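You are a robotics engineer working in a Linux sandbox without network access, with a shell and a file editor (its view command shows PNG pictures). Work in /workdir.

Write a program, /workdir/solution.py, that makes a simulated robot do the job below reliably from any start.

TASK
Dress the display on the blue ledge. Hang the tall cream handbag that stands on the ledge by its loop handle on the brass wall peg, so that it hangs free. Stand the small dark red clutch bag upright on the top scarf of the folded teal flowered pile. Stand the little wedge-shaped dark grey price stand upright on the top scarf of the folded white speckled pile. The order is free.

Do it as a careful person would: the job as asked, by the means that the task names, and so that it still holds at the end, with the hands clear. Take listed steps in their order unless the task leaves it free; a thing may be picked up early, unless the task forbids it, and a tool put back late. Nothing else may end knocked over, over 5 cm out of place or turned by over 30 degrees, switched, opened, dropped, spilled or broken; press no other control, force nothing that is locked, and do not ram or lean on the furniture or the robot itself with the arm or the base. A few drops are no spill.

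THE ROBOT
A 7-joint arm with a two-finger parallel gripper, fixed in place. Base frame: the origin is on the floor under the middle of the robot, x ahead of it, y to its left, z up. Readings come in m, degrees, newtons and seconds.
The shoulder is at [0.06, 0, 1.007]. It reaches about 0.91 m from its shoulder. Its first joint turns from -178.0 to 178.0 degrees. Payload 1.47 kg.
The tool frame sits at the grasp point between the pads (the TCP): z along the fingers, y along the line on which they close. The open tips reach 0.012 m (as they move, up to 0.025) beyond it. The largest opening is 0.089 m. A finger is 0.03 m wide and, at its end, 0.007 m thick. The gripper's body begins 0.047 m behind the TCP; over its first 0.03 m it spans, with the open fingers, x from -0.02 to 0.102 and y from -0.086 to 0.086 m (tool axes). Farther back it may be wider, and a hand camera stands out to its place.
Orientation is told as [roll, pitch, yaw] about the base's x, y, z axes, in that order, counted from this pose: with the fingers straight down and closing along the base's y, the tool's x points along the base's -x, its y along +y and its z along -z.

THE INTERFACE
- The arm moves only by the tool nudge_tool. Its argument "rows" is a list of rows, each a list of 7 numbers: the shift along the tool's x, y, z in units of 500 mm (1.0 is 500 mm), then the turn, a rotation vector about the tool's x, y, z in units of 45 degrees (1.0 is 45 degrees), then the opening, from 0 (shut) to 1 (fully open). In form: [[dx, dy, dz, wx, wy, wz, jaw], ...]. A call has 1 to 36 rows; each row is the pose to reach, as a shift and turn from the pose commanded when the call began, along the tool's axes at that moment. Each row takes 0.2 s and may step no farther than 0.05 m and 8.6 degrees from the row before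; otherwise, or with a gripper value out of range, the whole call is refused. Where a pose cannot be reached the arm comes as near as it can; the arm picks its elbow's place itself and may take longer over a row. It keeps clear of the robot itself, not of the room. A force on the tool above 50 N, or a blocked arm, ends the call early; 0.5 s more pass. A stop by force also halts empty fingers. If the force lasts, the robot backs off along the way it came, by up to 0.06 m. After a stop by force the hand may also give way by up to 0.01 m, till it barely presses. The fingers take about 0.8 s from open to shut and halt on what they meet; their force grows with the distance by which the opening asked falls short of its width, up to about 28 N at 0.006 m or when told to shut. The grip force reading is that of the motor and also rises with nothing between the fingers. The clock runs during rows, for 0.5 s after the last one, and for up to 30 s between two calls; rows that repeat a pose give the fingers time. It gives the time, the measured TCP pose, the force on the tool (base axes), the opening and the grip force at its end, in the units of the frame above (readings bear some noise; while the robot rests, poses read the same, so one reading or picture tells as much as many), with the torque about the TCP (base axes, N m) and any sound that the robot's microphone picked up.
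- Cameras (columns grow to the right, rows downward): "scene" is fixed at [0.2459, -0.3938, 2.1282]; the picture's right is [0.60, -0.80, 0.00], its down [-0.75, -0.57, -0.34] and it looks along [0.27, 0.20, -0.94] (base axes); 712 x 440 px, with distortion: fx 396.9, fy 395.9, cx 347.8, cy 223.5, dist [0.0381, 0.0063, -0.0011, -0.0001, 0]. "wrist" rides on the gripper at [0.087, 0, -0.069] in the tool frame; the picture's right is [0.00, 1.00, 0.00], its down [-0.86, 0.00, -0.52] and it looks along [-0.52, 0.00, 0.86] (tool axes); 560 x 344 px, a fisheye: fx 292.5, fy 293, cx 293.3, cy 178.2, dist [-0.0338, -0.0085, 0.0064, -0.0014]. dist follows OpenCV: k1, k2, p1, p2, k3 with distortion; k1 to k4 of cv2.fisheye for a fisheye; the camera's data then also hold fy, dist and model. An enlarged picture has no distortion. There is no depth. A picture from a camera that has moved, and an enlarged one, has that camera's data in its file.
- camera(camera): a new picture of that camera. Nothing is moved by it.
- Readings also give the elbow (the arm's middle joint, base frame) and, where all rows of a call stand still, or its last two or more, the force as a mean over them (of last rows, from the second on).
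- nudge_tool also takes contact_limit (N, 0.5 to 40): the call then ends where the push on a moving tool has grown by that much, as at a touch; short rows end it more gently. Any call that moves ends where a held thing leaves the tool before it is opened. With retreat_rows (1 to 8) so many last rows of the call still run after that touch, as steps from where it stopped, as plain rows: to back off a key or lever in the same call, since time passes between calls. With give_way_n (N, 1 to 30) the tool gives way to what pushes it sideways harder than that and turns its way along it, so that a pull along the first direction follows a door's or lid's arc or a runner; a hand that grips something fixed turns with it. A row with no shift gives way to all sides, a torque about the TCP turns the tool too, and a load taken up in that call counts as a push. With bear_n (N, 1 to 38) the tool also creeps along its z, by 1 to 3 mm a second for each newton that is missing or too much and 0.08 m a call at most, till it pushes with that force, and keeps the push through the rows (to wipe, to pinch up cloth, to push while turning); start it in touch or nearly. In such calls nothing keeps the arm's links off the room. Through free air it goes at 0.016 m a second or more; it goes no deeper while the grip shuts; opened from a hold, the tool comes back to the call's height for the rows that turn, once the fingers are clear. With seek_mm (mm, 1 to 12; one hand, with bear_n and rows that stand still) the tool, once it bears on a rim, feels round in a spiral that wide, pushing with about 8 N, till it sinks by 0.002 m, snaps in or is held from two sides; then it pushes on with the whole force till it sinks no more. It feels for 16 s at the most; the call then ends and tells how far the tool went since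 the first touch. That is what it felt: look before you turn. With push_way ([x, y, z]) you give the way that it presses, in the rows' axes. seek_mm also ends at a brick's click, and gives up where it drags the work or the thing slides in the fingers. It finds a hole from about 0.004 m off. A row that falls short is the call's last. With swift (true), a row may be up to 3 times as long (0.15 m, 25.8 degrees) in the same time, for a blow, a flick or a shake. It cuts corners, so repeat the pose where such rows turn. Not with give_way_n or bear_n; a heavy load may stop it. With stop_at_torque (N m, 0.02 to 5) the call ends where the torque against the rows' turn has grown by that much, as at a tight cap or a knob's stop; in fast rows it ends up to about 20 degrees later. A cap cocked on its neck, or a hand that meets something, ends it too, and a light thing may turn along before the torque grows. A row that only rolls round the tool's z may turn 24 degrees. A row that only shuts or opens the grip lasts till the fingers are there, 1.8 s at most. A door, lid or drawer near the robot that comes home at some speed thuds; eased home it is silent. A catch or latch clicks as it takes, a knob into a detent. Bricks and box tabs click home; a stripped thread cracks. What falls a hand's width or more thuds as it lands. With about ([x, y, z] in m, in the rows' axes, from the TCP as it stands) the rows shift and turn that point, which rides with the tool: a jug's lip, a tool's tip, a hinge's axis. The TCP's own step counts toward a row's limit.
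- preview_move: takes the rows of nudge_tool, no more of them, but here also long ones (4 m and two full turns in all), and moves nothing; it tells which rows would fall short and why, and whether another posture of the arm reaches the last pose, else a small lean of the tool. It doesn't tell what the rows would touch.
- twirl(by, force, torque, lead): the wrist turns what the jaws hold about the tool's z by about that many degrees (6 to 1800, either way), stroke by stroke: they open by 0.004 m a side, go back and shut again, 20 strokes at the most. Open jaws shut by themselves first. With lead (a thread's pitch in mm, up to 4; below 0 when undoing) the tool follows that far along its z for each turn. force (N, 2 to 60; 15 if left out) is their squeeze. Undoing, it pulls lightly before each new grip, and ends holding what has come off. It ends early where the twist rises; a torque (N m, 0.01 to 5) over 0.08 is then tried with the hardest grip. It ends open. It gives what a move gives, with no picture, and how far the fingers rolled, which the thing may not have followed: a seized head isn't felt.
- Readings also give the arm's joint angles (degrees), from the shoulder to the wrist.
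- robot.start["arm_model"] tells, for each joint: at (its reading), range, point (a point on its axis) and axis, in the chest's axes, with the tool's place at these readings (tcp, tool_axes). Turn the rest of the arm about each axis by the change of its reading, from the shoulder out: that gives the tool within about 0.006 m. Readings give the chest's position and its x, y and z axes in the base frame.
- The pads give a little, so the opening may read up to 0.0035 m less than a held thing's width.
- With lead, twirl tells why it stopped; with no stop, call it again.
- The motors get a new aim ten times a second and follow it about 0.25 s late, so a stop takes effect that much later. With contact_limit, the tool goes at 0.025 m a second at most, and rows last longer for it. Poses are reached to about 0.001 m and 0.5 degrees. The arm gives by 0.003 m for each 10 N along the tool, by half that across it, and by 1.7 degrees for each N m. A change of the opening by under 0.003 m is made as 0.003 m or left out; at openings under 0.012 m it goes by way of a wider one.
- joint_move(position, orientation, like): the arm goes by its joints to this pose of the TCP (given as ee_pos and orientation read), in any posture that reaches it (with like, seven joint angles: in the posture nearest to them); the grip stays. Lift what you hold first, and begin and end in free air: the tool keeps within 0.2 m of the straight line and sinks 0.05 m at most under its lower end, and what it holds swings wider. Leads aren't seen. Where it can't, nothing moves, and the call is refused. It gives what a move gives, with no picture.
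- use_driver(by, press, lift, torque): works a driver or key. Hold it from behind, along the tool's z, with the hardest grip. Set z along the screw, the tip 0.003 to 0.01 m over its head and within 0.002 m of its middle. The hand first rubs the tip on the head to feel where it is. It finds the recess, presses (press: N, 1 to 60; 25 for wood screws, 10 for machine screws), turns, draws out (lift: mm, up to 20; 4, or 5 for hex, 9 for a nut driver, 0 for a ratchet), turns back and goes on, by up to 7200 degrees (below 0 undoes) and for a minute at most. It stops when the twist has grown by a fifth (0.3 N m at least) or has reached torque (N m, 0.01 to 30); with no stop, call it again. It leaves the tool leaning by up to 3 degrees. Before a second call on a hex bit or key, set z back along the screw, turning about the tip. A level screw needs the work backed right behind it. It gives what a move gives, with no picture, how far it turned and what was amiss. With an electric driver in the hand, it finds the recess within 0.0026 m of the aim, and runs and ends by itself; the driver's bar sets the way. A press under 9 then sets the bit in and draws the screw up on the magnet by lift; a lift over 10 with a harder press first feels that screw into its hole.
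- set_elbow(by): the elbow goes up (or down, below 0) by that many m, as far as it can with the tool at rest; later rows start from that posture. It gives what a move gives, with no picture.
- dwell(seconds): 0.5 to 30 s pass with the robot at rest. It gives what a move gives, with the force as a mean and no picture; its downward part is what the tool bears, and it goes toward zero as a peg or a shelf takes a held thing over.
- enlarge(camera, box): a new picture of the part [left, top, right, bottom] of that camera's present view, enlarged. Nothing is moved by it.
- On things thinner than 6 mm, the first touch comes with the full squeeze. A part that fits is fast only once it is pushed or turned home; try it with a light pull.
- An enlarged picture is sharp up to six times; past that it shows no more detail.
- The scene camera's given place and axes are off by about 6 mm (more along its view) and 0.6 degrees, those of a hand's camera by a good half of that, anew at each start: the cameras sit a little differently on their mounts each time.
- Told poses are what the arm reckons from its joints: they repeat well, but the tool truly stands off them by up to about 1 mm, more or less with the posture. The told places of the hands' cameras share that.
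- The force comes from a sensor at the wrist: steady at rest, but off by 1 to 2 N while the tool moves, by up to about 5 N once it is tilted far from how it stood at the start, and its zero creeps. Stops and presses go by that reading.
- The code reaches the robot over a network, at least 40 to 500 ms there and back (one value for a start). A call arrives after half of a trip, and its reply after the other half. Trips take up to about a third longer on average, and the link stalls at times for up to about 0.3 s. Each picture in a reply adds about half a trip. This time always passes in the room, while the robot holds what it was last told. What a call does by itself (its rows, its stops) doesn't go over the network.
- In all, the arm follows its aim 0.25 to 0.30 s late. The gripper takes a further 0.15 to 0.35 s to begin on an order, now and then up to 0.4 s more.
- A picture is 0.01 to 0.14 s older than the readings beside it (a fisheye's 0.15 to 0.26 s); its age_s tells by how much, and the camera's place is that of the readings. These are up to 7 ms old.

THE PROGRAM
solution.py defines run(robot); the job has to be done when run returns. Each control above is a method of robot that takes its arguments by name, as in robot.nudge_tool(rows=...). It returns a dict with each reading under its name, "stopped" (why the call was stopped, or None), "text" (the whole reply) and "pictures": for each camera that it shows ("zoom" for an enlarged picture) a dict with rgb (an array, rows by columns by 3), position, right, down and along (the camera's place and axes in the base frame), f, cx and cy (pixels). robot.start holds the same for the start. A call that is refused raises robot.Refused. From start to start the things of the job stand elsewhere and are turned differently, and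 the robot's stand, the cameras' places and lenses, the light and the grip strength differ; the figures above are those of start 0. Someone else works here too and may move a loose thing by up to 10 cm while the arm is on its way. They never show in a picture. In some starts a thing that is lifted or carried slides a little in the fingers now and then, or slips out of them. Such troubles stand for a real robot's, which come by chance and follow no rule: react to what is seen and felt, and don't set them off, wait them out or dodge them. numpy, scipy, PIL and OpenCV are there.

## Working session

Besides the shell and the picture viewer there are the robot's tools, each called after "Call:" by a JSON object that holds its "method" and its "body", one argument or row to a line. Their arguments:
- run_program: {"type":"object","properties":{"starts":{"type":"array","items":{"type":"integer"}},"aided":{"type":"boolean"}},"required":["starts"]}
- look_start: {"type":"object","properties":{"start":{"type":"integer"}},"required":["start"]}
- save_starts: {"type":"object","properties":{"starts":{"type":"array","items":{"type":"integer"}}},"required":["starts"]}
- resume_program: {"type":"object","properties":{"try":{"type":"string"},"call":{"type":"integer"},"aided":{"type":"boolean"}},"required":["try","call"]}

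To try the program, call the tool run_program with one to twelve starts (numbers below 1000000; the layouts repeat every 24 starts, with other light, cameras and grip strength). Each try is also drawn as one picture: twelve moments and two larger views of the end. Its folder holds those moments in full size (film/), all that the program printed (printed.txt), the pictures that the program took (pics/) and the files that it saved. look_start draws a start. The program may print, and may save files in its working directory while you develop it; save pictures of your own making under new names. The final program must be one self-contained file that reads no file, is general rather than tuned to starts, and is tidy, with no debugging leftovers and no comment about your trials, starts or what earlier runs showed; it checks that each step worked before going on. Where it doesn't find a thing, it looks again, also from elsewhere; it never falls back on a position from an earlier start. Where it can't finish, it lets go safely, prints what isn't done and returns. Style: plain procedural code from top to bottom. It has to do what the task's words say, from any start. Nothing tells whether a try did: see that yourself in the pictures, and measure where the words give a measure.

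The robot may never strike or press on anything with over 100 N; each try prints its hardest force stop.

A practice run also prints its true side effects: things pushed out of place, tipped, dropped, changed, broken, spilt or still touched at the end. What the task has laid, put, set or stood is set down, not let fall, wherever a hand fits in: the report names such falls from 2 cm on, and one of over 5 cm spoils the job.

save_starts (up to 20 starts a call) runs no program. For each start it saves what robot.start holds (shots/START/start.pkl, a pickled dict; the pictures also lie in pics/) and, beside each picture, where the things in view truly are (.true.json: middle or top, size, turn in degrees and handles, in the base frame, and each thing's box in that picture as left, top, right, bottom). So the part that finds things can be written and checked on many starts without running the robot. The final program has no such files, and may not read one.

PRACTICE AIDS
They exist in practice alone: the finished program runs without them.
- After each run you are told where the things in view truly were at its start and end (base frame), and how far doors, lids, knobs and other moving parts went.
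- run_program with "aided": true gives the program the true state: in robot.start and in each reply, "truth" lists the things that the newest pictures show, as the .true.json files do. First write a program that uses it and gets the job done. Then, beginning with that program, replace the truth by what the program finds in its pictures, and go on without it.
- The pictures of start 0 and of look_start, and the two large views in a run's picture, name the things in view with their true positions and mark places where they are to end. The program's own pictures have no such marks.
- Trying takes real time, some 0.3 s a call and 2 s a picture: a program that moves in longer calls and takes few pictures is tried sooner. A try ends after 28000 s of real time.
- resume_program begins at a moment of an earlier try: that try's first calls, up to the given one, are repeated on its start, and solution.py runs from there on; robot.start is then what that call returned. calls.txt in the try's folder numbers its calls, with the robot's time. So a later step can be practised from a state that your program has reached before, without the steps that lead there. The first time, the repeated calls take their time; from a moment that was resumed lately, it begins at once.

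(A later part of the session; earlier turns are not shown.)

```bash
cd /workdir && wc -l src/*.py && cat build.sh && cat src/a_model.py
```

```text
  289 src/a_model.py
  253 src/b_plan.py
   40 src/c_move.py
  383 src/d_see.py
  342 src/e_job.py
   21 src/x_jm.py
   61 src/x_log.py
   20 src/x_survey.py
   46 src/x_try.py
 1455 total
#!/bin/bash
cd /workdir; cat src/a_model.py src/b_plan.py src/c_move.py src/d_see.py src/e_job.py > solution.py
[ "$1" = final ] || cat src/x_log.py >> solution.py
python3 -m py_compile solution.py && wc -l solution.py
"""Dress the display: hang the handbag on the peg, stand the clutch bag and the price stand on their piles.

A thing's pose is (x, y, z, yaw, pitch, roll), for the middle of its foot in the base frame. A hand pose
is (x, y, z, heading, lean, tilt): the fingers lean from straight down toward the heading, the camera
rides on their upper side, and tilt takes their closing line out of level. Units are m, rad and N.
"""
from itertools import product

import cv2
import numpy as np
from scipy.spatial.transform import Rotation

DEG = np.pi / 180
FULL_OPENING = 0.089
LEDGE_HEIGHT = 0.87
PEG_RADIUS = 0.007
PEG_LENGTH = 0.17
HANDLE_TOP = 0.355
HANDLE_STRAP = 0.012
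PILE_HEIGHT = {"dark scarf": 0.004, "teal": 0.04, "white": 0.02}

# Solid parts as boxes (x0, x1, y0, y1, z0, z1) in each thing's own frame. The ledge's frame lies on its
# front edge with x toward the back wall; the peg's frame lies at its tip with x along it.
BOXES = {
    "ledge": [(0, 0.43, -0.74, 0.9, -0.5, 0), (0.425, 0.6, -1.3, 0.9, -0.5, 1.2), (0.04, 0.43, 0.232, 0.27, 0, 1.2),
              (0.105, 0.43, -1.3, -0.245, 0.625, 1.2)],
    "dark scarf": [(-0.076, 0.076, -0.076, 0.076, 0, 0.005)],
    "loose folds": [(-0.076, 0.076, -0.076, 0.076, 0, 0.035)],
    "rack": [(-0.04, 0.04, -0.04, 0.04, 0, 0.012), (-0.01, 0.02, -0.01, 0.01, 0, 0.257),
             (-0.145, 0, -0.021, 0.021, 0.082, 0.257)],
    "peg": [(0, PEG_LENGTH, -PEG_RADIUS, PEG_RADIUS, -PEG_RADIUS, PEG_RADIUS)],
    "teal": [(-0.088, 0.088, -0.068, 0.068, 0, 0.04)],
    "white": [(-0.066, 0.066, -0.056, 0.056, 0, 0.02)],
    "handbag": [(-0.095, 0.095, -0.038, 0.038, 0, 0.19), (-0.08, 0.08, -0.024, 0.024, 0.19, 0.27),
                (-0.037, 0.037, -0.004, 0.004, 0.27, HANDLE_TOP)],
    "clutch": [(-0.086, 0.086, -0.033, 0.033, 0, 0.05), (-0.077, 0.077, -0.026, 0.026, 0.05, 0.078),
               (-0.064, 0.064, -0.017, 0.017, 0.078, 0.1)],
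    "stand": [(-0.033, 0.033, -0.03, 0.03, 0, 0.012), (-0.033, 0.033, -0.016, 0.016, 0.012, 0.032)],
    "robot": [(-0.15, -0.07, 0.14, 0.22, 0.7, 1.5), (-0.25, 0.03, 0.05, 0.31, 1.5, 1.8), (-0.2, 0.2, -0.2, 0.2, 0, 0.76)],
}

# Balls round the arm's links: (joint that carries it, x, y, z from the shoulder with all joints at zero, radius).
ARM_BALLS = np.array([
    (1, 0, 0.075, 0.08, 0.055), (1, 0, 0.03, 0.15, 0.06), (2, 0.01, 0, 0.22, 0.055), (2, 0.053, 0.01, 0.293, 0.06),
    (3, 0.053, -0.07, 0.293, 0.055), (3, 0, -0.07, 0.35, 0.055), (3, -0.025, -0.01, 0.405, 0.055),
    (4, -0.025, 0, 0.465, 0.048), (4, -0.025, -0.03, 0.525, 0.045), (4, -0.025, -0.06, 0.58, 0.04),
    (4, -0.025, -0.055, 0.635, 0.048), (5, -0.025, 0.02, 0.635, 0.052), (5, -0.06, 0.01, 0.64, 0.05),
    (5, -0.101, 0, 0.635, 0.05), (5, -0.101, 0, 0.685, 0.046)])

# Balls round the gripper's body and its camera in the tool frame: (x, y, z, radius).
HAND_BALLS = np.array([
    (0, 0, -0.16, 0.052), (0, 0.014, -0.115, 0.037), (0, -0.014, -0.115, 0.037), (0, 0.024, -0.068, 0.029),
    (0, -0.024, -0.068, 0.029), (-0.037, 0, -0.089, 0.024), (-0.037, 0, -0.109, 0.024), (0.058, 0, -0.112, 0.016),
    (0.094, 0, -0.08, 0.024)])

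state = {}


# ---------------------------------------------------------------- geometry and kinematics

def spin(axis, angle):
    """Rotation matrices about one unit axis for an array of angles."""
    k = np.array([[0, -axis[2], axis[1]], [axis[2], 0, -axis[0]], [-axis[1], axis[0], 0]], float)
    angle = np.asarray(angle, float)[..., None, None]
    return np.eye(3) + np.sin(angle) * k + (1 - np.cos(angle)) * (k @ k)


def wrap(angle, period=2 * np.pi):
    return (angle + period / 2) % period - period / 2


def unit(vectors):
    return vectors / (np.linalg.norm(vectors, axis=-1, keepdims=True) + 1e-12)


def thing_axes(pose):
    pose = np.asarray(pose)
    return spin((0, 0, 1), pose[..., 3]) @ spin((0, 1, 0), pose[..., 4]) @ spin((1, 0, 0), pose[..., 5])


def upright(pose):
    return thing_axes(pose)[2, 2] > np.cos(12 * DEG)


def to_base(pose, points):
    return np.asarray(points, float) @ thing_axes(pose).T + pose[:3]


def to_local(pose, points):
    return (np.asarray(points, float) - pose[:3]) @ thing_axes(pose)


def hand_axes(hand):
    hand = np.asarray(hand)
    return spin((0, 0, 1), hand[..., 3]) @ spin((1, 0, 0), hand[..., 5]) @ spin((0, -1, 0), hand[..., 4]) * [1, -1, -1]


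def tool_frame(reading):
    axes = Rotation.from_euler("xyz", reading["orientation"], degrees=True).as_matrix() * [-1, 1, -1]
    return np.array(reading["ee_pos"], float), axes


def hand_poses(places, axes, near):
    """Hand poses from places and tool axes, their headings within half a turn of near."""
    angles = Rotation.from_matrix(np.reshape(axes * [1, -1, -1], (-1, 3, 3))).as_euler("ZXY").reshape(np.shape(places))
    return np.concatenate([places, near + wrap(angles[..., :1] - near), -angles[..., 2:], angles[..., 1:2]], -1)


def hand_now():
    place, axes = tool_frame(state["now"])
    return hand_poses(place, axes, np.arctan2(place[1], place[0]) - joints_now()[6])  # whole turns of the last joint count


def joints_now():
    return np.array(state["now"]["joint angles"], float) * DEG


def shifted(hand, along=0.0, up=0.0):
    """The hand pose moved along the fingers and upward."""
    hand = np.array(hand, float)
    hand[..., :3] += along * hand_axes(hand)[..., 2] + [0, 0, up]
    return hand


def forward(q):
    """For rows of joint angles: each link's rotation and shift, the TCP and the tool's axes."""
    arm = state["arm"]
    turn, shift = np.eye(3)[None], np.zeros((1, 3))
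    turns, shifts = [], []
    for j in range(7):
        pivot = turn @ arm["points"][j] + shift
        turn = turn @ spin(arm["axes"][j], q[:, j])
        shift = pivot - turn @ arm["points"][j]
        turns.append(turn)
        shifts.append(shift)
    return np.stack(turns, 1), np.stack(shifts, 1), turn @ arm["tcp"] + shift, turn @ arm["tool"]


def joint_lines(turns, shifts):
    arm = state["arm"]
    return (turns @ arm["points"][:, :, None])[..., 0] + shifts, (turns @ arm["axes"][:, :, None])[..., 0]


def learn_arm(start):
    """Keep the arm's model in the base frame, with all joints at zero."""
    model, origin, chest = start["arm_model"], np.array(start["chest position"]), np.array(start["chest axes"])
    axes = np.array(model["axis"]) @ chest
    state["arm"] = {"points": np.array(model["point"]) @ chest + origin, "tcp": np.array(model["tcp"]) @ chest + origin,
                    "axes": axes / np.linalg.norm(axes, axis=1, keepdims=True),
                    "tool": Rotation.from_matrix((np.array(model["tool_axes"]) @ chest).T).as_matrix()}
    turns, shifts, tcp, tool = forward(-DEG * np.array([model["at"]]))
    points, axes = joint_lines(turns, shifts)
    limits = np.array(model["range"]) * DEG
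    limits[3], limits[5] = (23 * DEG, 160 * DEG), (-70 * DEG, 160 * DEG)  # stretched out, or folded onto itself
    state["arm"] = {"points": points[0], "axes": axes[0], "tcp": tcp[0], "tool": tool[0], "limits": limits}


def follow(q, hands, rounds=2):
    """Joint angles along paths of hand poses (paths, steps, 6), by least joint motion, and how far each step misses."""
    axes = hand_axes(hands)
    q = np.broadcast_to(q, (len(hands), 7))
    track, misses = [], []
    for k in range(hands.shape[1]):
        for _ in range(rounds):
            turns, shifts, tcp, tool = forward(q)
            points, lines = joint_lines(turns, shifts)
            turn = axes[:, k] @ tool.transpose(0, 2, 1)
            error = np.c_[hands[:, k, :3] - tcp, 0.15 * (turn[:, [2, 0, 1], [1, 2, 0]] - turn[:, [1, 2, 0], [2, 0, 1]])]
            rates = np.concatenate([np.cross(lines, tcp[:, None] - points), 0.3 * lines], 2)
            step = (rates @ np.linalg.solve(rates.transpose(0, 2, 1) @ rates + 3e-5 * np.eye(6), error[..., None]))[..., 0]
            q = q + step / np.maximum(1, np.abs(step).max(1, keepdims=True) / 0.4)
        track.append(q)
        misses.append(np.linalg.norm(error, axis=1))
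    return np.stack(track, 1), np.stack(misses, 1)


# ---------------------------------------------------------------- clearance and routes

def tip_reach(opening):
    """How far the finger tips stand beyond the TCP: they swing on cranks."""
    return np.sqrt(0.055 ** 2 - (opening / 2 - 0.009) ** 2) - 0.03


def tool_balls(opening, load=None):
    """Balls (x, y, z, radius, wanted clearance) in the tool frame round the hand and a load (name, its pose, hand pose)."""
    y, z = opening / 2, tip_reach(opening)
    finger = [(x, y + 0.004, z - 0.005, 0.005, 0.008) for x in (-0.01, 0.01)]
    finger += [(x, y + 0.008, z - 0.022, 0.009, 0.008) for x in (-0.007, 0.007)]
    finger += [(0, y + 0.008, z - 0.042, 0.015, 0.01), (0, 0.04 + 0.75 * y, -0.062, 0.018, 0.012)]
    balls = [np.c_[HAND_BALLS, np.full(len(HAND_BALLS), 0.016)], finger, np.array(finger) * [1, -1, 1, 1, 1]]
    if load:
        name, pose, hand = load
        rim = (to_base(pose, rim_points(name)) - hand[:3]) @ hand_axes(hand)
        balls.append(np.c_[rim, np.tile((0, 0.02), (len(rim), 1))])
    return np.vstack(balls)


def rim_points(name):
    """Points along the edges of a thing's boxes."""
    rims = []
    for box in np.reshape(BOXES[name], (-1, 3, 2)):
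        counts = np.ceil((box[:, 1] - box[:, 0]) / 0.045).astype(int) + 1
        points = np.stack(np.meshgrid(*[np.linspace(*side, n) for side, n in zip(box, counts)]), -1).reshape(-1, 3)
        rims.append(points[((points == box[:, 0]) | (points == box[:, 1])).sum(1) >= 2])
    return np.vstack(rims)


def ball_centres(q, balls):
    """For rows of joint angles: where the arm's balls and the tool's balls are."""
    turns, shifts, tcp, tool = forward(q)
    link = ARM_BALLS[:, 0].astype(int)
    on_arm = (turns[:, link] @ (ARM_BALLS[:, 1:4] + state["arm"]["points"][0])[:, :, None])[..., 0] + shifts[:, link]
    return np.concatenate([on_arm, balls[:, :3] @ tool.transpose(0, 2, 1) + tcp[:, None]], 1)


def distances(points, things):
    """How far points lie from the nearest thing; below zero inside it."""
    flat = np.ascontiguousarray(points.reshape(-1, 3).T, np.float32)
    nearest = np.ones(flat.shape[1], np.float32)
    for name, pose in things.items():
        local = np.float32(thing_axes(pose).T) @ (flat - np.float32(pose[:3, None]))
        for box in BOXES[name]:
            a, b, c = [np.abs(v - (lo + hi) / 2) - (hi - lo) / 2 for v, lo, hi in zip(local, box[::2], box[1::2])]
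            outside = np.sqrt(np.maximum(a, 0) ** 2 + np.maximum(b, 0) ** 2 + np.maximum(c, 0) ** 2)
            np.minimum(nearest, outside + np.minimum(np.maximum(np.maximum(a, b), c), 0), out=nearest)
    return nearest.reshape(points.shape[:-1])


def room_left(q, balls, things):
    """For rows of joint angles: the least clearance as a share of the wanted one, the joints' limits included."""
    limits = state["arm"]["limits"]
    radius, wanted = np.r_[ARM_BALLS[:, 4], balls[:, 3]], np.r_[np.full(len(ARM_BALLS), 0.03), balls[:, 4]]
    slack = np.minimum(q - limits[:, 0], limits[:, 1] - q).min(1) / (22 * DEG)
    return np.minimum(((distances(ball_centres(q, balls), things) - radius) / wanted).min(1), slack)


def judge(q, hands, balls, things, started=False):
    """Cost of each path of hand poses, whether it is clear and in reach, and the joint angles at its end.

    A path that has started in a tight spot only has to get no tighter."""
    track, misses = follow(q, hands)
    room = room_left(track.reshape(-1, 7), balls, things).reshape(misses.shape)
    room = np.minimum(room, 1.5 - misses / 0.006)
    tight = np.maximum(1.2 - room, 0)
    cost = 2 * (tight ** 2).mean(1) + tight.max(1) + 0.1 * np.linalg.norm(np.diff(track, axis=1), axis=2).sum(1)
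    clear = room.min(1) > (np.minimum(0.3, room[:, 0] - 0.05) if started else 0.3)
    return cost + 5 * ~clear, clear, track[:, -1]


def line(a, b, steps):
    a, b = np.broadcast_arrays(np.atleast_2d(a), np.atleast_2d(b))
    return a[:, None] + (b - a)[:, None] * np.linspace(0, 1, steps)[:, None]


def without(things, *names):
    return {name: pose for name, pose in things.items() if name not in names}


def route(q, a, b, balls, things, load=None):
    """A clear curved path from hand pose a to b and the joint angles at its end, or None.

    A load stays upright, low and over the ledge as far as the room allows."""
    span = max(np.linalg.norm(b[:3] - a[:3]), 0.25 * np.abs(b[3:] - a[3:]).max())
    steps = int(np.clip(span / 0.02, 12, 28))

    def bent(bends, count):
        waves = np.sin(np.pi * np.outer(np.linspace(0, 1, count), np.arange(1, 5)))
        return line(a, b, count) + waves @ bends

    def rate(paths):
        cost, clear, ends = judge(q, paths, balls, things, True)
        cost = cost + np.linalg.norm(np.diff(paths[..., :3], axis=1), axis=2).sum(1)
        if load:
            foot = to_local(things["ledge"], paths[..., :3] + load[1][:3] - load[2][:3])
            cost = cost + 6 * foot[..., 2].mean(1) + 25 * np.maximum(0.06 - foot[..., 0], 0).mean(1)
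        return cost, clear, ends

    spread = np.outer([1, 0.5, 0.3, 0.15], [0.07, 0.07, 0.04 if load else 0.07, 0.5, 0 if load else 0.25, 0])
    spread = spread * np.clip(span / 0.3, 0.4, 1)
    elite = np.zeros((1, 4, 6))
    for generation in range(12):
        cost, clear, ends = rate(bent(elite[:1], 3 * steps))
        if clear[0] and (generation >= (6 if load else 3) or cost[0] < 0.6 + 1.5 * span):
            return bent(elite[:1], 3 * steps)[0], ends[0]
        bends = np.concatenate([elite, elite.mean(0) + spread * state["dice"].standard_normal((80, 4, 6))])
        elite = bends[np.argsort(rate(bent(bends, steps))[0])[:10]]
        spread = 0.4 * spread + 0.6 * elite.std(0)
    return None
```

```bash
cd /workdir && cat src/b_plan.py
```

```text
# ---------------------------------------------------------------- grasps and goals

APPROACH_OPENING = {"stand": 0.084, "clutch": 0.076, "handbag": 0.05}
GRIP_WIDTH = {"stand": 0.066, "clutch": 0.03, "handbag": 0.008}
HELD_OPENING = {"stand": (0.05, 0.073), "clutch": (0.012, 0.05), "handbag": (0.003, 0.02)}
RETREAT = {"stand": (-0.04, 0.06), "clutch": (-0.04, 0.06), "handbag": (-0.08, 0.02)}
SUPPORT = {"stand": "white", "clutch": "teal", "handbag": "peg"}
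SQUARE = {"stand": np.pi / 2, "clutch": 0, "handbag": 0}
HANDY_HEADING = {"stand": -15 * DEG, "clutch": 0, "handbag": 65 * DEG}
BASE_EDGE = {"stand": 0.03, "clutch": 0.031, "handbag": 0.034}
LIFT = 0.022
PEG_ENTRY = 0.03
PEG_DEPTH = 0.065
THREAD_DROP = 0.044
HANGING = PEG_RADIUS + HANDLE_STRAP - HANDLE_TOP


def grasp_choices(name):
    """Rows of (turn off the thing's x, lean, the TCP's place ahead and up, the way in from back and above, cost)."""
    reach, rows = tip_reach(GRIP_WIDTH[name]), []
    if name == "stand":  # by its two triangular ends, the tips just clear of what it stands on
        for side, off, lean, rise, way in product((-90, 90), (0, -7, 7), (8, 14, 20, 30, 40, 50, 60), (0, 0.006),
                                                  ((0.06, 0.02), (0.01, 0.07))):
            sin, cos = np.sin(lean * DEG), np.cos(lean * DEG)
            rows.append((side + off, lean, (0.01 - reach) * sin, 0.0045 + rise + 0.015 * sin + reach * cos, *way,
                         abs(off) / 7 + abs(lean - 30) / 100 + 80 * rise))
    elif name == "clutch":  # high on its flanks, beside the price tag that hangs toward its -x
        for side, off, lean, way in product((0, 180), (0, -12, 12), (0, 7, 14, 21, 28, 36), ((0.05, 0.035), (0, 0.07))):
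            ahead = -0.011 - reach * np.sin(lean * DEG) if side else 0.011
            rows.append((side + off, lean, ahead, 0.094, *way, abs(off) / 10 + abs(lean - 10) / 40))
    else:  # by the crown of its handle, flat between the pads
        for side, off, lean, way in product((0, 180), (0, -15, 15, -28, 28), (65, 75, 85, 95),
                                            ((0.08, 0.015), (0.05, 0.045), (0.02, 0.06))):
            rows.append((side + off, lean, -0.006 * np.sin(lean * DEG), HANDLE_TOP - 0.004 + 0.006 * np.cos(lean * DEG), *way,
                         abs(off) / 20 + abs(lean - 85) / 100 + 2 * way[1]))
    return np.array(rows) * [DEG, DEG, 1, 1, 1, 1, 1]


def grasp_pose(foot, heading, choice):
    """The hand pose that holds a thing standing at some place."""
    _, lean, ahead, up, *_ = choice
    heading = state["things"]["ledge"][3] + wrap(heading - state["things"]["ledge"][3])
    return np.array([foot[0] + ahead * np.cos(heading), foot[1] + ahead * np.sin(heading), foot[2] + up, heading, lean, 0])


def goal_choices(name):
    """Rows of (x, y, z of the thing's foot at its goal, the hand's heading, cost)."""
    support, facing = state["things"][SUPPORT[name]].copy(), state["things"]["ledge"][3]
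    support[3] = facing + wrap(support[3] - facing, np.pi)
    if name == "handbag":
        rows = [(PEG_DEPTH, 0, HANGING, 90 - off, (off / 30) ** 2) for off in (12, 18, 24, 30, 36, 42)]
    elif name == "clutch":
        rows = [(off, off, PILE_HEIGHT["teal"], turn, abs(turn) / 25 - 60 * off) for off in (0, -0.009) for turn in (0, -10, -25, -90)]
    else:
        rows = [(0, 0, PILE_HEIGHT["white"], turn, abs(turn + 50) / 200) for turn in (-20, -35, -50, -65, -80)]
    return np.array([(*to_base(support, row[:3]), support[3] + row[3] * DEG, row[4]) for row in rows])


def spare_choices(name):
    """Like goal_choices, for free spots on the ledge where a thing can be taken anew or is out of the way."""
    things = state["things"]
    spots = state["dice"].uniform((0.09, -0.2, 0, -35 * DEG), (0.31, 0.13, 0, 35 * DEG), (300, 4))
    places, headings = to_base(things["ledge"], spots[:, :3]), things["ledge"][3] + HANDY_HEADING[name] + spots[:, 3]
    others = np.array([things[other][:2] for other in SUPPORT if other != name and other in things] + [(0, 0)])
    apart = np.linalg.norm(places[:, None, :2] - others, axis=2).min(1)
    costs = 25 * np.maximum(0.26 - apart, 0) + np.abs(spots[:, 3]) + 3 * np.linalg.norm(places - things[name][:3], axis=1)
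    return np.c_[places, headings, costs][np.argsort(costs)[:60:5]]


def goal_pose(name, goal):
    return np.array([*goal[:3], goal[3] + SQUARE[name], 0, 0])


def set_down_poses(name, goal, choice):
    """Hand poses before, over and at a goal, and after letting go."""
    at = grasp_pose(goal, goal[3], choice)
    if not on_peg(name, goal):
        return np.array([shifted(at, up=LIFT), shifted(at, up=LIFT), at, shifted(at, *RETREAT[name])])
    over = shifted(at, up=THREAD_DROP - HANDLE_STRAP - PEG_RADIUS)
    at = shifted(at, up=0.018)  # the fingers reach below the strap and meet the peg first
    before = over - np.r_[spin((0, 0, 1), state["things"]["peg"][3]) @ [PEG_DEPTH + PEG_ENTRY, 0, 0], 0, 0, 0]
    return np.array([before, over, at, shifted(at, *RETREAT[name])])


def on_peg(name, goal):
    return name == "handbag" and goal[2] > LEDGE_HEIGHT + 0.03


def home_pose():
    """A hand pose in the free air before the ledge, and three postures for it: elbow up, to the left, to the right."""
    heading = state["things"]["ledge"][3] - 25 * DEG
    hand = np.array([*(state["arm"]["points"][0] + [0.33 * np.cos(heading), 0.33 * np.sin(heading), 0.3]), heading, 30 * DEG, 0])
    seeds = DEG * np.array([(0, -30, 0, 95, 0, 85, 0), (-45, -45, 30, 95, 20, 85, 0), (45, -45, -30, 95, -20, 85, 0)])
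    seeds[:, 0] += heading
    return hand, follow(seeds, np.tile(hand, (3, 4, 1)), 4)[0][:, -1]


def plan(name, goals):
    """The best way to take a thing and bring it to one of some goals, from the home pose, or None."""
    things, pose, (hand, postures) = state["things"], state["things"][name], state["home"]
    others, opening = without(things, name), APPROACH_OPENING[name]
    choices = np.repeat(grasp_choices(name), len(postures), 0)
    posture = np.arange(len(choices)) % len(postures)
    grasps = np.array([grasp_pose(pose, pose[3] + choice[0], choice) for choice in choices])
    befores = np.array([shifted(grasp, -choice[4], choice[5]) for grasp, choice in zip(grasps, choices)])
    q = follow(postures[posture], line(hand, befores, 16))[0][:, -1]
    costs, clear, q = judge(q, line(befores, grasps, 5), tool_balls(opening), others)
    costs += choices[:, 6] + 0.2 * (posture > 0)
    options = []
    for i in [i for i in np.argsort(costs) if clear[i]][:40]:
        poses = np.array([set_down_poses(name, goal, choices[i]) for goal in goals])
        q_goal = follow(q[i], line(grasps[i], poses[:, 0], 16))[0][:, -1]
        ending = np.concatenate([line(poses[:, k], poses[:, k + 1], 4) for k in range(3)], 1)
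        cost, fits, _ = judge(q_goal, ending, tool_balls(min(GRIP_WIDTH[name] + 0.03, FULL_OPENING)), others)
        options += [(costs[i] + cost[k] + goals[k, 4], i, k) for k in np.flatnonzero(fits)]
    tried = set()
    for cost, i, k in sorted(options):
        if (posture[i], choices[i, 0]) in tried or len(tried) == 4:
            continue
        tried.add((posture[i], choices[i, 0]))
        there = route(postures[posture[i]], hand, befores[i], tool_balls(opening), things)
        if there is None:
            continue
        _, fits, q_grasp = judge(there[1], line(befores[i], grasps[i], 5), tool_balls(opening), others)
        load = (name, held_pose(name, pose, choices[i, 0]), grasps[i])
        target = set_down_poses(name, goals[k], choices[i])[0]
        if fits[0] and carry_route(q_grasp[0], shifted(grasps[i], up=LIFT), target, load):
            return {"name": name, "posture": posture[i], "path": there[0], "choice": choices[i], "goal": goals[k], "cost": cost}
    return None


def shift_grips(name):
    """Holds on a bag that has fallen toward its -y, or on the price stand for towing, in the thing's own frame.

    Rows of (the point held, heading, lean at first, tilt, lean at last, opening, cost)."""
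    rows = []
    if name == "stand":  # astride its ridge, the tips on both slopes
        for side, lean, back in product((1, -1), (10, 20, 30, 40, 50, 60), (0.004, 0.016)):
            sin, cos = np.sin(lean * DEG), np.cos(lean * DEG)
            rows.append((side * (0.013 * (cos - sin) - back), 0, 0.016 + 0.013 * (cos + sin), 90 - 90 * side, lean, 0, lean, 0.03,
                         abs(lean - 30) / 60 + 20 * back))
    elif name == "handbag":  # by one leg of its handle, or by both
        for leg, flip, first in product((-1, 0, 1), (1, -1), (-90, -70, -50, 45, 60, 75, 90, 105, 120, 135)):
            for last in np.sign(first) * np.array((50, 70, 90) if leg else (-45, -20, 20, 45, 70)):
                rows.append((0.027 * leg, 0, 0.309, -90 * flip, first * flip, 11 * leg * flip, last * flip,
                             0.044 if leg else FULL_OPENING, abs(abs(first) - 90) / 60 + abs(last - first) / 90))
    return np.reshape(rows, (-1, 9)) * [1, 1, 1, DEG, DEG, DEG, DEG, 1, 1]


def shift_path(name, grip, ends):
    """Poses of a thing and of the hand as it is raised about the edge of its base and slid by ends (shifts in x, y and yaw)."""
    pose, edge = state["things"][name], np.array([0, -BASE_EDGE[name], 0])
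    share = np.linspace(0, 1, 13)
    poses = pose * np.c_[np.ones((13, 4)), 1 - share, 1 - share] + ends[:, None] * np.clip(1.5 * share - 0.3, 0, 1)[:, None]
    poses[..., :3] += thing_axes(pose) @ edge - thing_axes(poses) @ edge
    poses[..., 2] += 0 if upright(pose) else 0.012 * np.clip(5 * share - 4, 0, 1)
    own = np.tile(grip[:6], (13, 1))
    own[:, 4] += (grip[6] - grip[4]) * np.minimum(share / 0.6, 1)
    places = (thing_axes(poses) @ shifted(own, -0.012)[:, :3, None])[..., 0] + poses[..., :3]
    hands = hand_poses(places, thing_axes(poses) @ hand_axes(own), state["things"]["ledge"][3])
    hands[..., 3:] = np.unwrap(hands[..., 3:], axis=1)
    return poses, hands


def plan_shift(name):
    """The best way to bring a thing upright to where it can be picked up, without lifting it, or None."""
    things, (hand, postures) = state["things"], state["home"]
    others, options = without(things, name), []
    for grip in shift_grips(name):
        grasp = shift_path(name, grip, np.zeros((1, 6)))[1][0, 0]
        before = shifted(grasp, -0.06)
        q = follow(postures, np.repeat(line(hand, before, 12), len(postures), 0))[0][:, -1]
        cost, clear, q = judge(q, np.repeat(line(before, grasp, 4), len(postures), 0), tool_balls(grip[7]), others)
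        options += [(cost[k] + grip[8] + 0.2 * (k > 0), k, grip, q[k]) for k in np.flatnonzero(clear)]
    ways, span = [], (0.14, 0.14, 0, 0.8, 0, 0) if name == "stand" else (0.2, 0.2, 0, 2, 0, 0)
    for cost, posture, grip, q in sorted(options, key=lambda option: option[0]):
        if len(ways) > 200:
            break
        ends = state["dice"].uniform(-1, 1, (100, 6)) * span * np.linspace(0, 1, 100)[:, None] ** 0.7
        poses, hands = shift_path(name, grip, ends)
        leaving = line(hands[:, -1], shifted(hands[:, -1], -0.06), 3)
        costs, clear, _ = judge(q, np.concatenate([hands, leaving], 1), tool_balls(grip[7]), others, True)
        points = rim_points(name) @ thing_axes(poses).swapaxes(2, 3) + poses[..., None, :3]
        gaps = distances(points, dict(others, ledge=things["ledge"] - [0, 0, 0.1, 0, 0, 0])).min(2)
        inside = to_local(things["ledge"], points[:, -1])[..., 0].min(1)
        clear &= (gaps.min(1) > np.minimum(0.008, gaps[:, 0] - 0.004)) & (inside > 0.01)
        awkward = np.abs(wrap(poses[:, -1, 3] - SQUARE[name] - HANDY_HEADING[name] - things["ledge"][3], np.pi))
        costs += cost + awkward + 20 * np.maximum(0.07 - gaps[:, -1], 0) + np.linalg.norm(ends * [6, 6, 0, 1, 0, 0], axis=1)
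        ways += [(costs[k], posture, grip, poses[k, -1], hands[k]) for k in np.flatnonzero(clear)]
    ways.sort(key=lambda way: way[0])
    fallback = None
    for cost, posture, grip, pose, hands in ways[:1] + ways[3:200:20]:
        there = route(postures[posture], hand, shifted(hands[0], -0.06), tool_balls(grip[7]), things)
        if there:
            way = {"name": name, "posture": posture, "path": there[0], "opening": grip[7], "hands": hands, "cost": cost,
                   "goal": np.r_[pose[:2], LEDGE_HEIGHT, pose[3] - SQUARE[name]]}
            if frees(way, [name], all):
                return way
            fallback = fallback or way
    return None if upright(things[name]) else fallback


def held_pose(name, pose, turn):
    """A thing's pose once the closing fingers have turned it square to themselves."""
    return pose + [0, 0, 0, wrap(turn - SQUARE[name], np.pi), 0, 0]


def carry_route(q, hand, target, load):
    """A route for a load. It keeps well above the dark scarf, which the least touch would drag along."""
    things = without(state["things"], load[0])
    if "dark scarf" in things:
        things["loose folds"] = things["dark scarf"]
    return route(q, hand, target, tool_balls(GRIP_WIDTH[load[0]], load), things, load)


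def frees(way, names, test):
    """Whether any or all (the test) of some things can be brought to their goals once a planned move is made."""
    things = state["things"]
    state["things"] = dict(things, **{way["name"]: goal_pose(way["name"], way["goal"])})
    result = test(plan(name, goal_choices(name)) for name in names)
    state["things"] = things
    return result


def next_move(todo):
    """What to do next: raise a fallen thing, or bring one to its goal, or else make room. None if nothing helps.

    The hanging handbag must block no other thing."""
    things = state["things"]
    fallen = [name for name in todo if not upright(things[name])]
    for name in fallen:
        way = plan_shift(name)
        if way:
            return way
    todo = [name for name in todo if name not in fallen]
    small, last_resort = [name for name in todo if name != "handbag"], None
    for name in todo:
        way = plan(name, goal_choices(name))
        if way and (name in small or frees(way, small, all)):
            return way
    way = "stand" in todo and things["stand"][2] < LEDGE_HEIGHT + 0.002 and plan_shift("stand")
    if way:
        return way
    for name in todo[::-1] * 2:
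        way = plan(name, spare_choices(name))
        if way and frees(way, small or todo, any):
            return way
        last_resort = last_resort or way
    state["dead ends"] += 1
    if state["dead ends"] < 3:
        return last_resort
    return "handbag" in todo and plan("handbag", goal_choices("handbag"))
```

```bash
cd /workdir && cat src/c_move.py
```

```text
# ---------------------------------------------------------------- moving

def command(control, **arguments):
    state["now"] = getattr(state["robot"], control)(**arguments)
    return state["now"]


def travel(path, opening, pace=1.0, **options):
    """Run from where the hand is along hand poses, easing in and out. Tells whether it got to the end."""
    path = np.vstack([hand_now(), path])
    steps = np.diff(path, axis=0)
    effort = np.maximum(np.linalg.norm(steps[:, :3], axis=1) / 0.044, np.abs(steps[:, 3:]).sum(1) / (7.5 * DEG)) / pace
    effort = np.r_[0, np.cumsum(effort + 1e-6)]
    share = np.linspace(0, 1, int(1.5 * effort[-1]) + 2)[1:]
    hands = np.transpose([np.interp(share ** 2 * (3 - 2 * share) * effort[-1], effort, column) for column in path.T])
    for part in np.array_split(hands, (len(hands) + 35) // 36):
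        place, axes = tool_frame(state["now"])
        turns = Rotation.from_matrix(axes.T @ hand_axes(part)).as_rotvec() / (45 * DEG)
        rows = np.c_[(part[:, :3] - place) @ axes / 0.5, turns, np.full(len(part), opening / FULL_OPENING)]
        if command("nudge_tool", rows=rows.tolist(), **options)["stopped"]:
            return False
        if np.linalg.norm(hand_now()[:3] - part[-1, :3]) > 0.008:
            return False
    return True


def set_jaws(opening):
    return command("nudge_tool", rows=[[0, 0, 0, 0, 0, 0, opening / FULL_OPENING]] * 2)


def take_posture(hand, q):
    orientation = Rotation.from_matrix(hand_axes(hand) * [-1, 1, -1]).as_euler("xyz", degrees=True)
    if np.abs(joints_now() - q).max() > 4 * DEG:
        try:
            command("joint_move", position=hand[:3].tolist(), orientation=orientation.tolist(), like=(q / DEG).tolist())
        except state["robot"].Refused:
            return False
    return np.abs(joints_now() - q).max() < 12 * DEG
```

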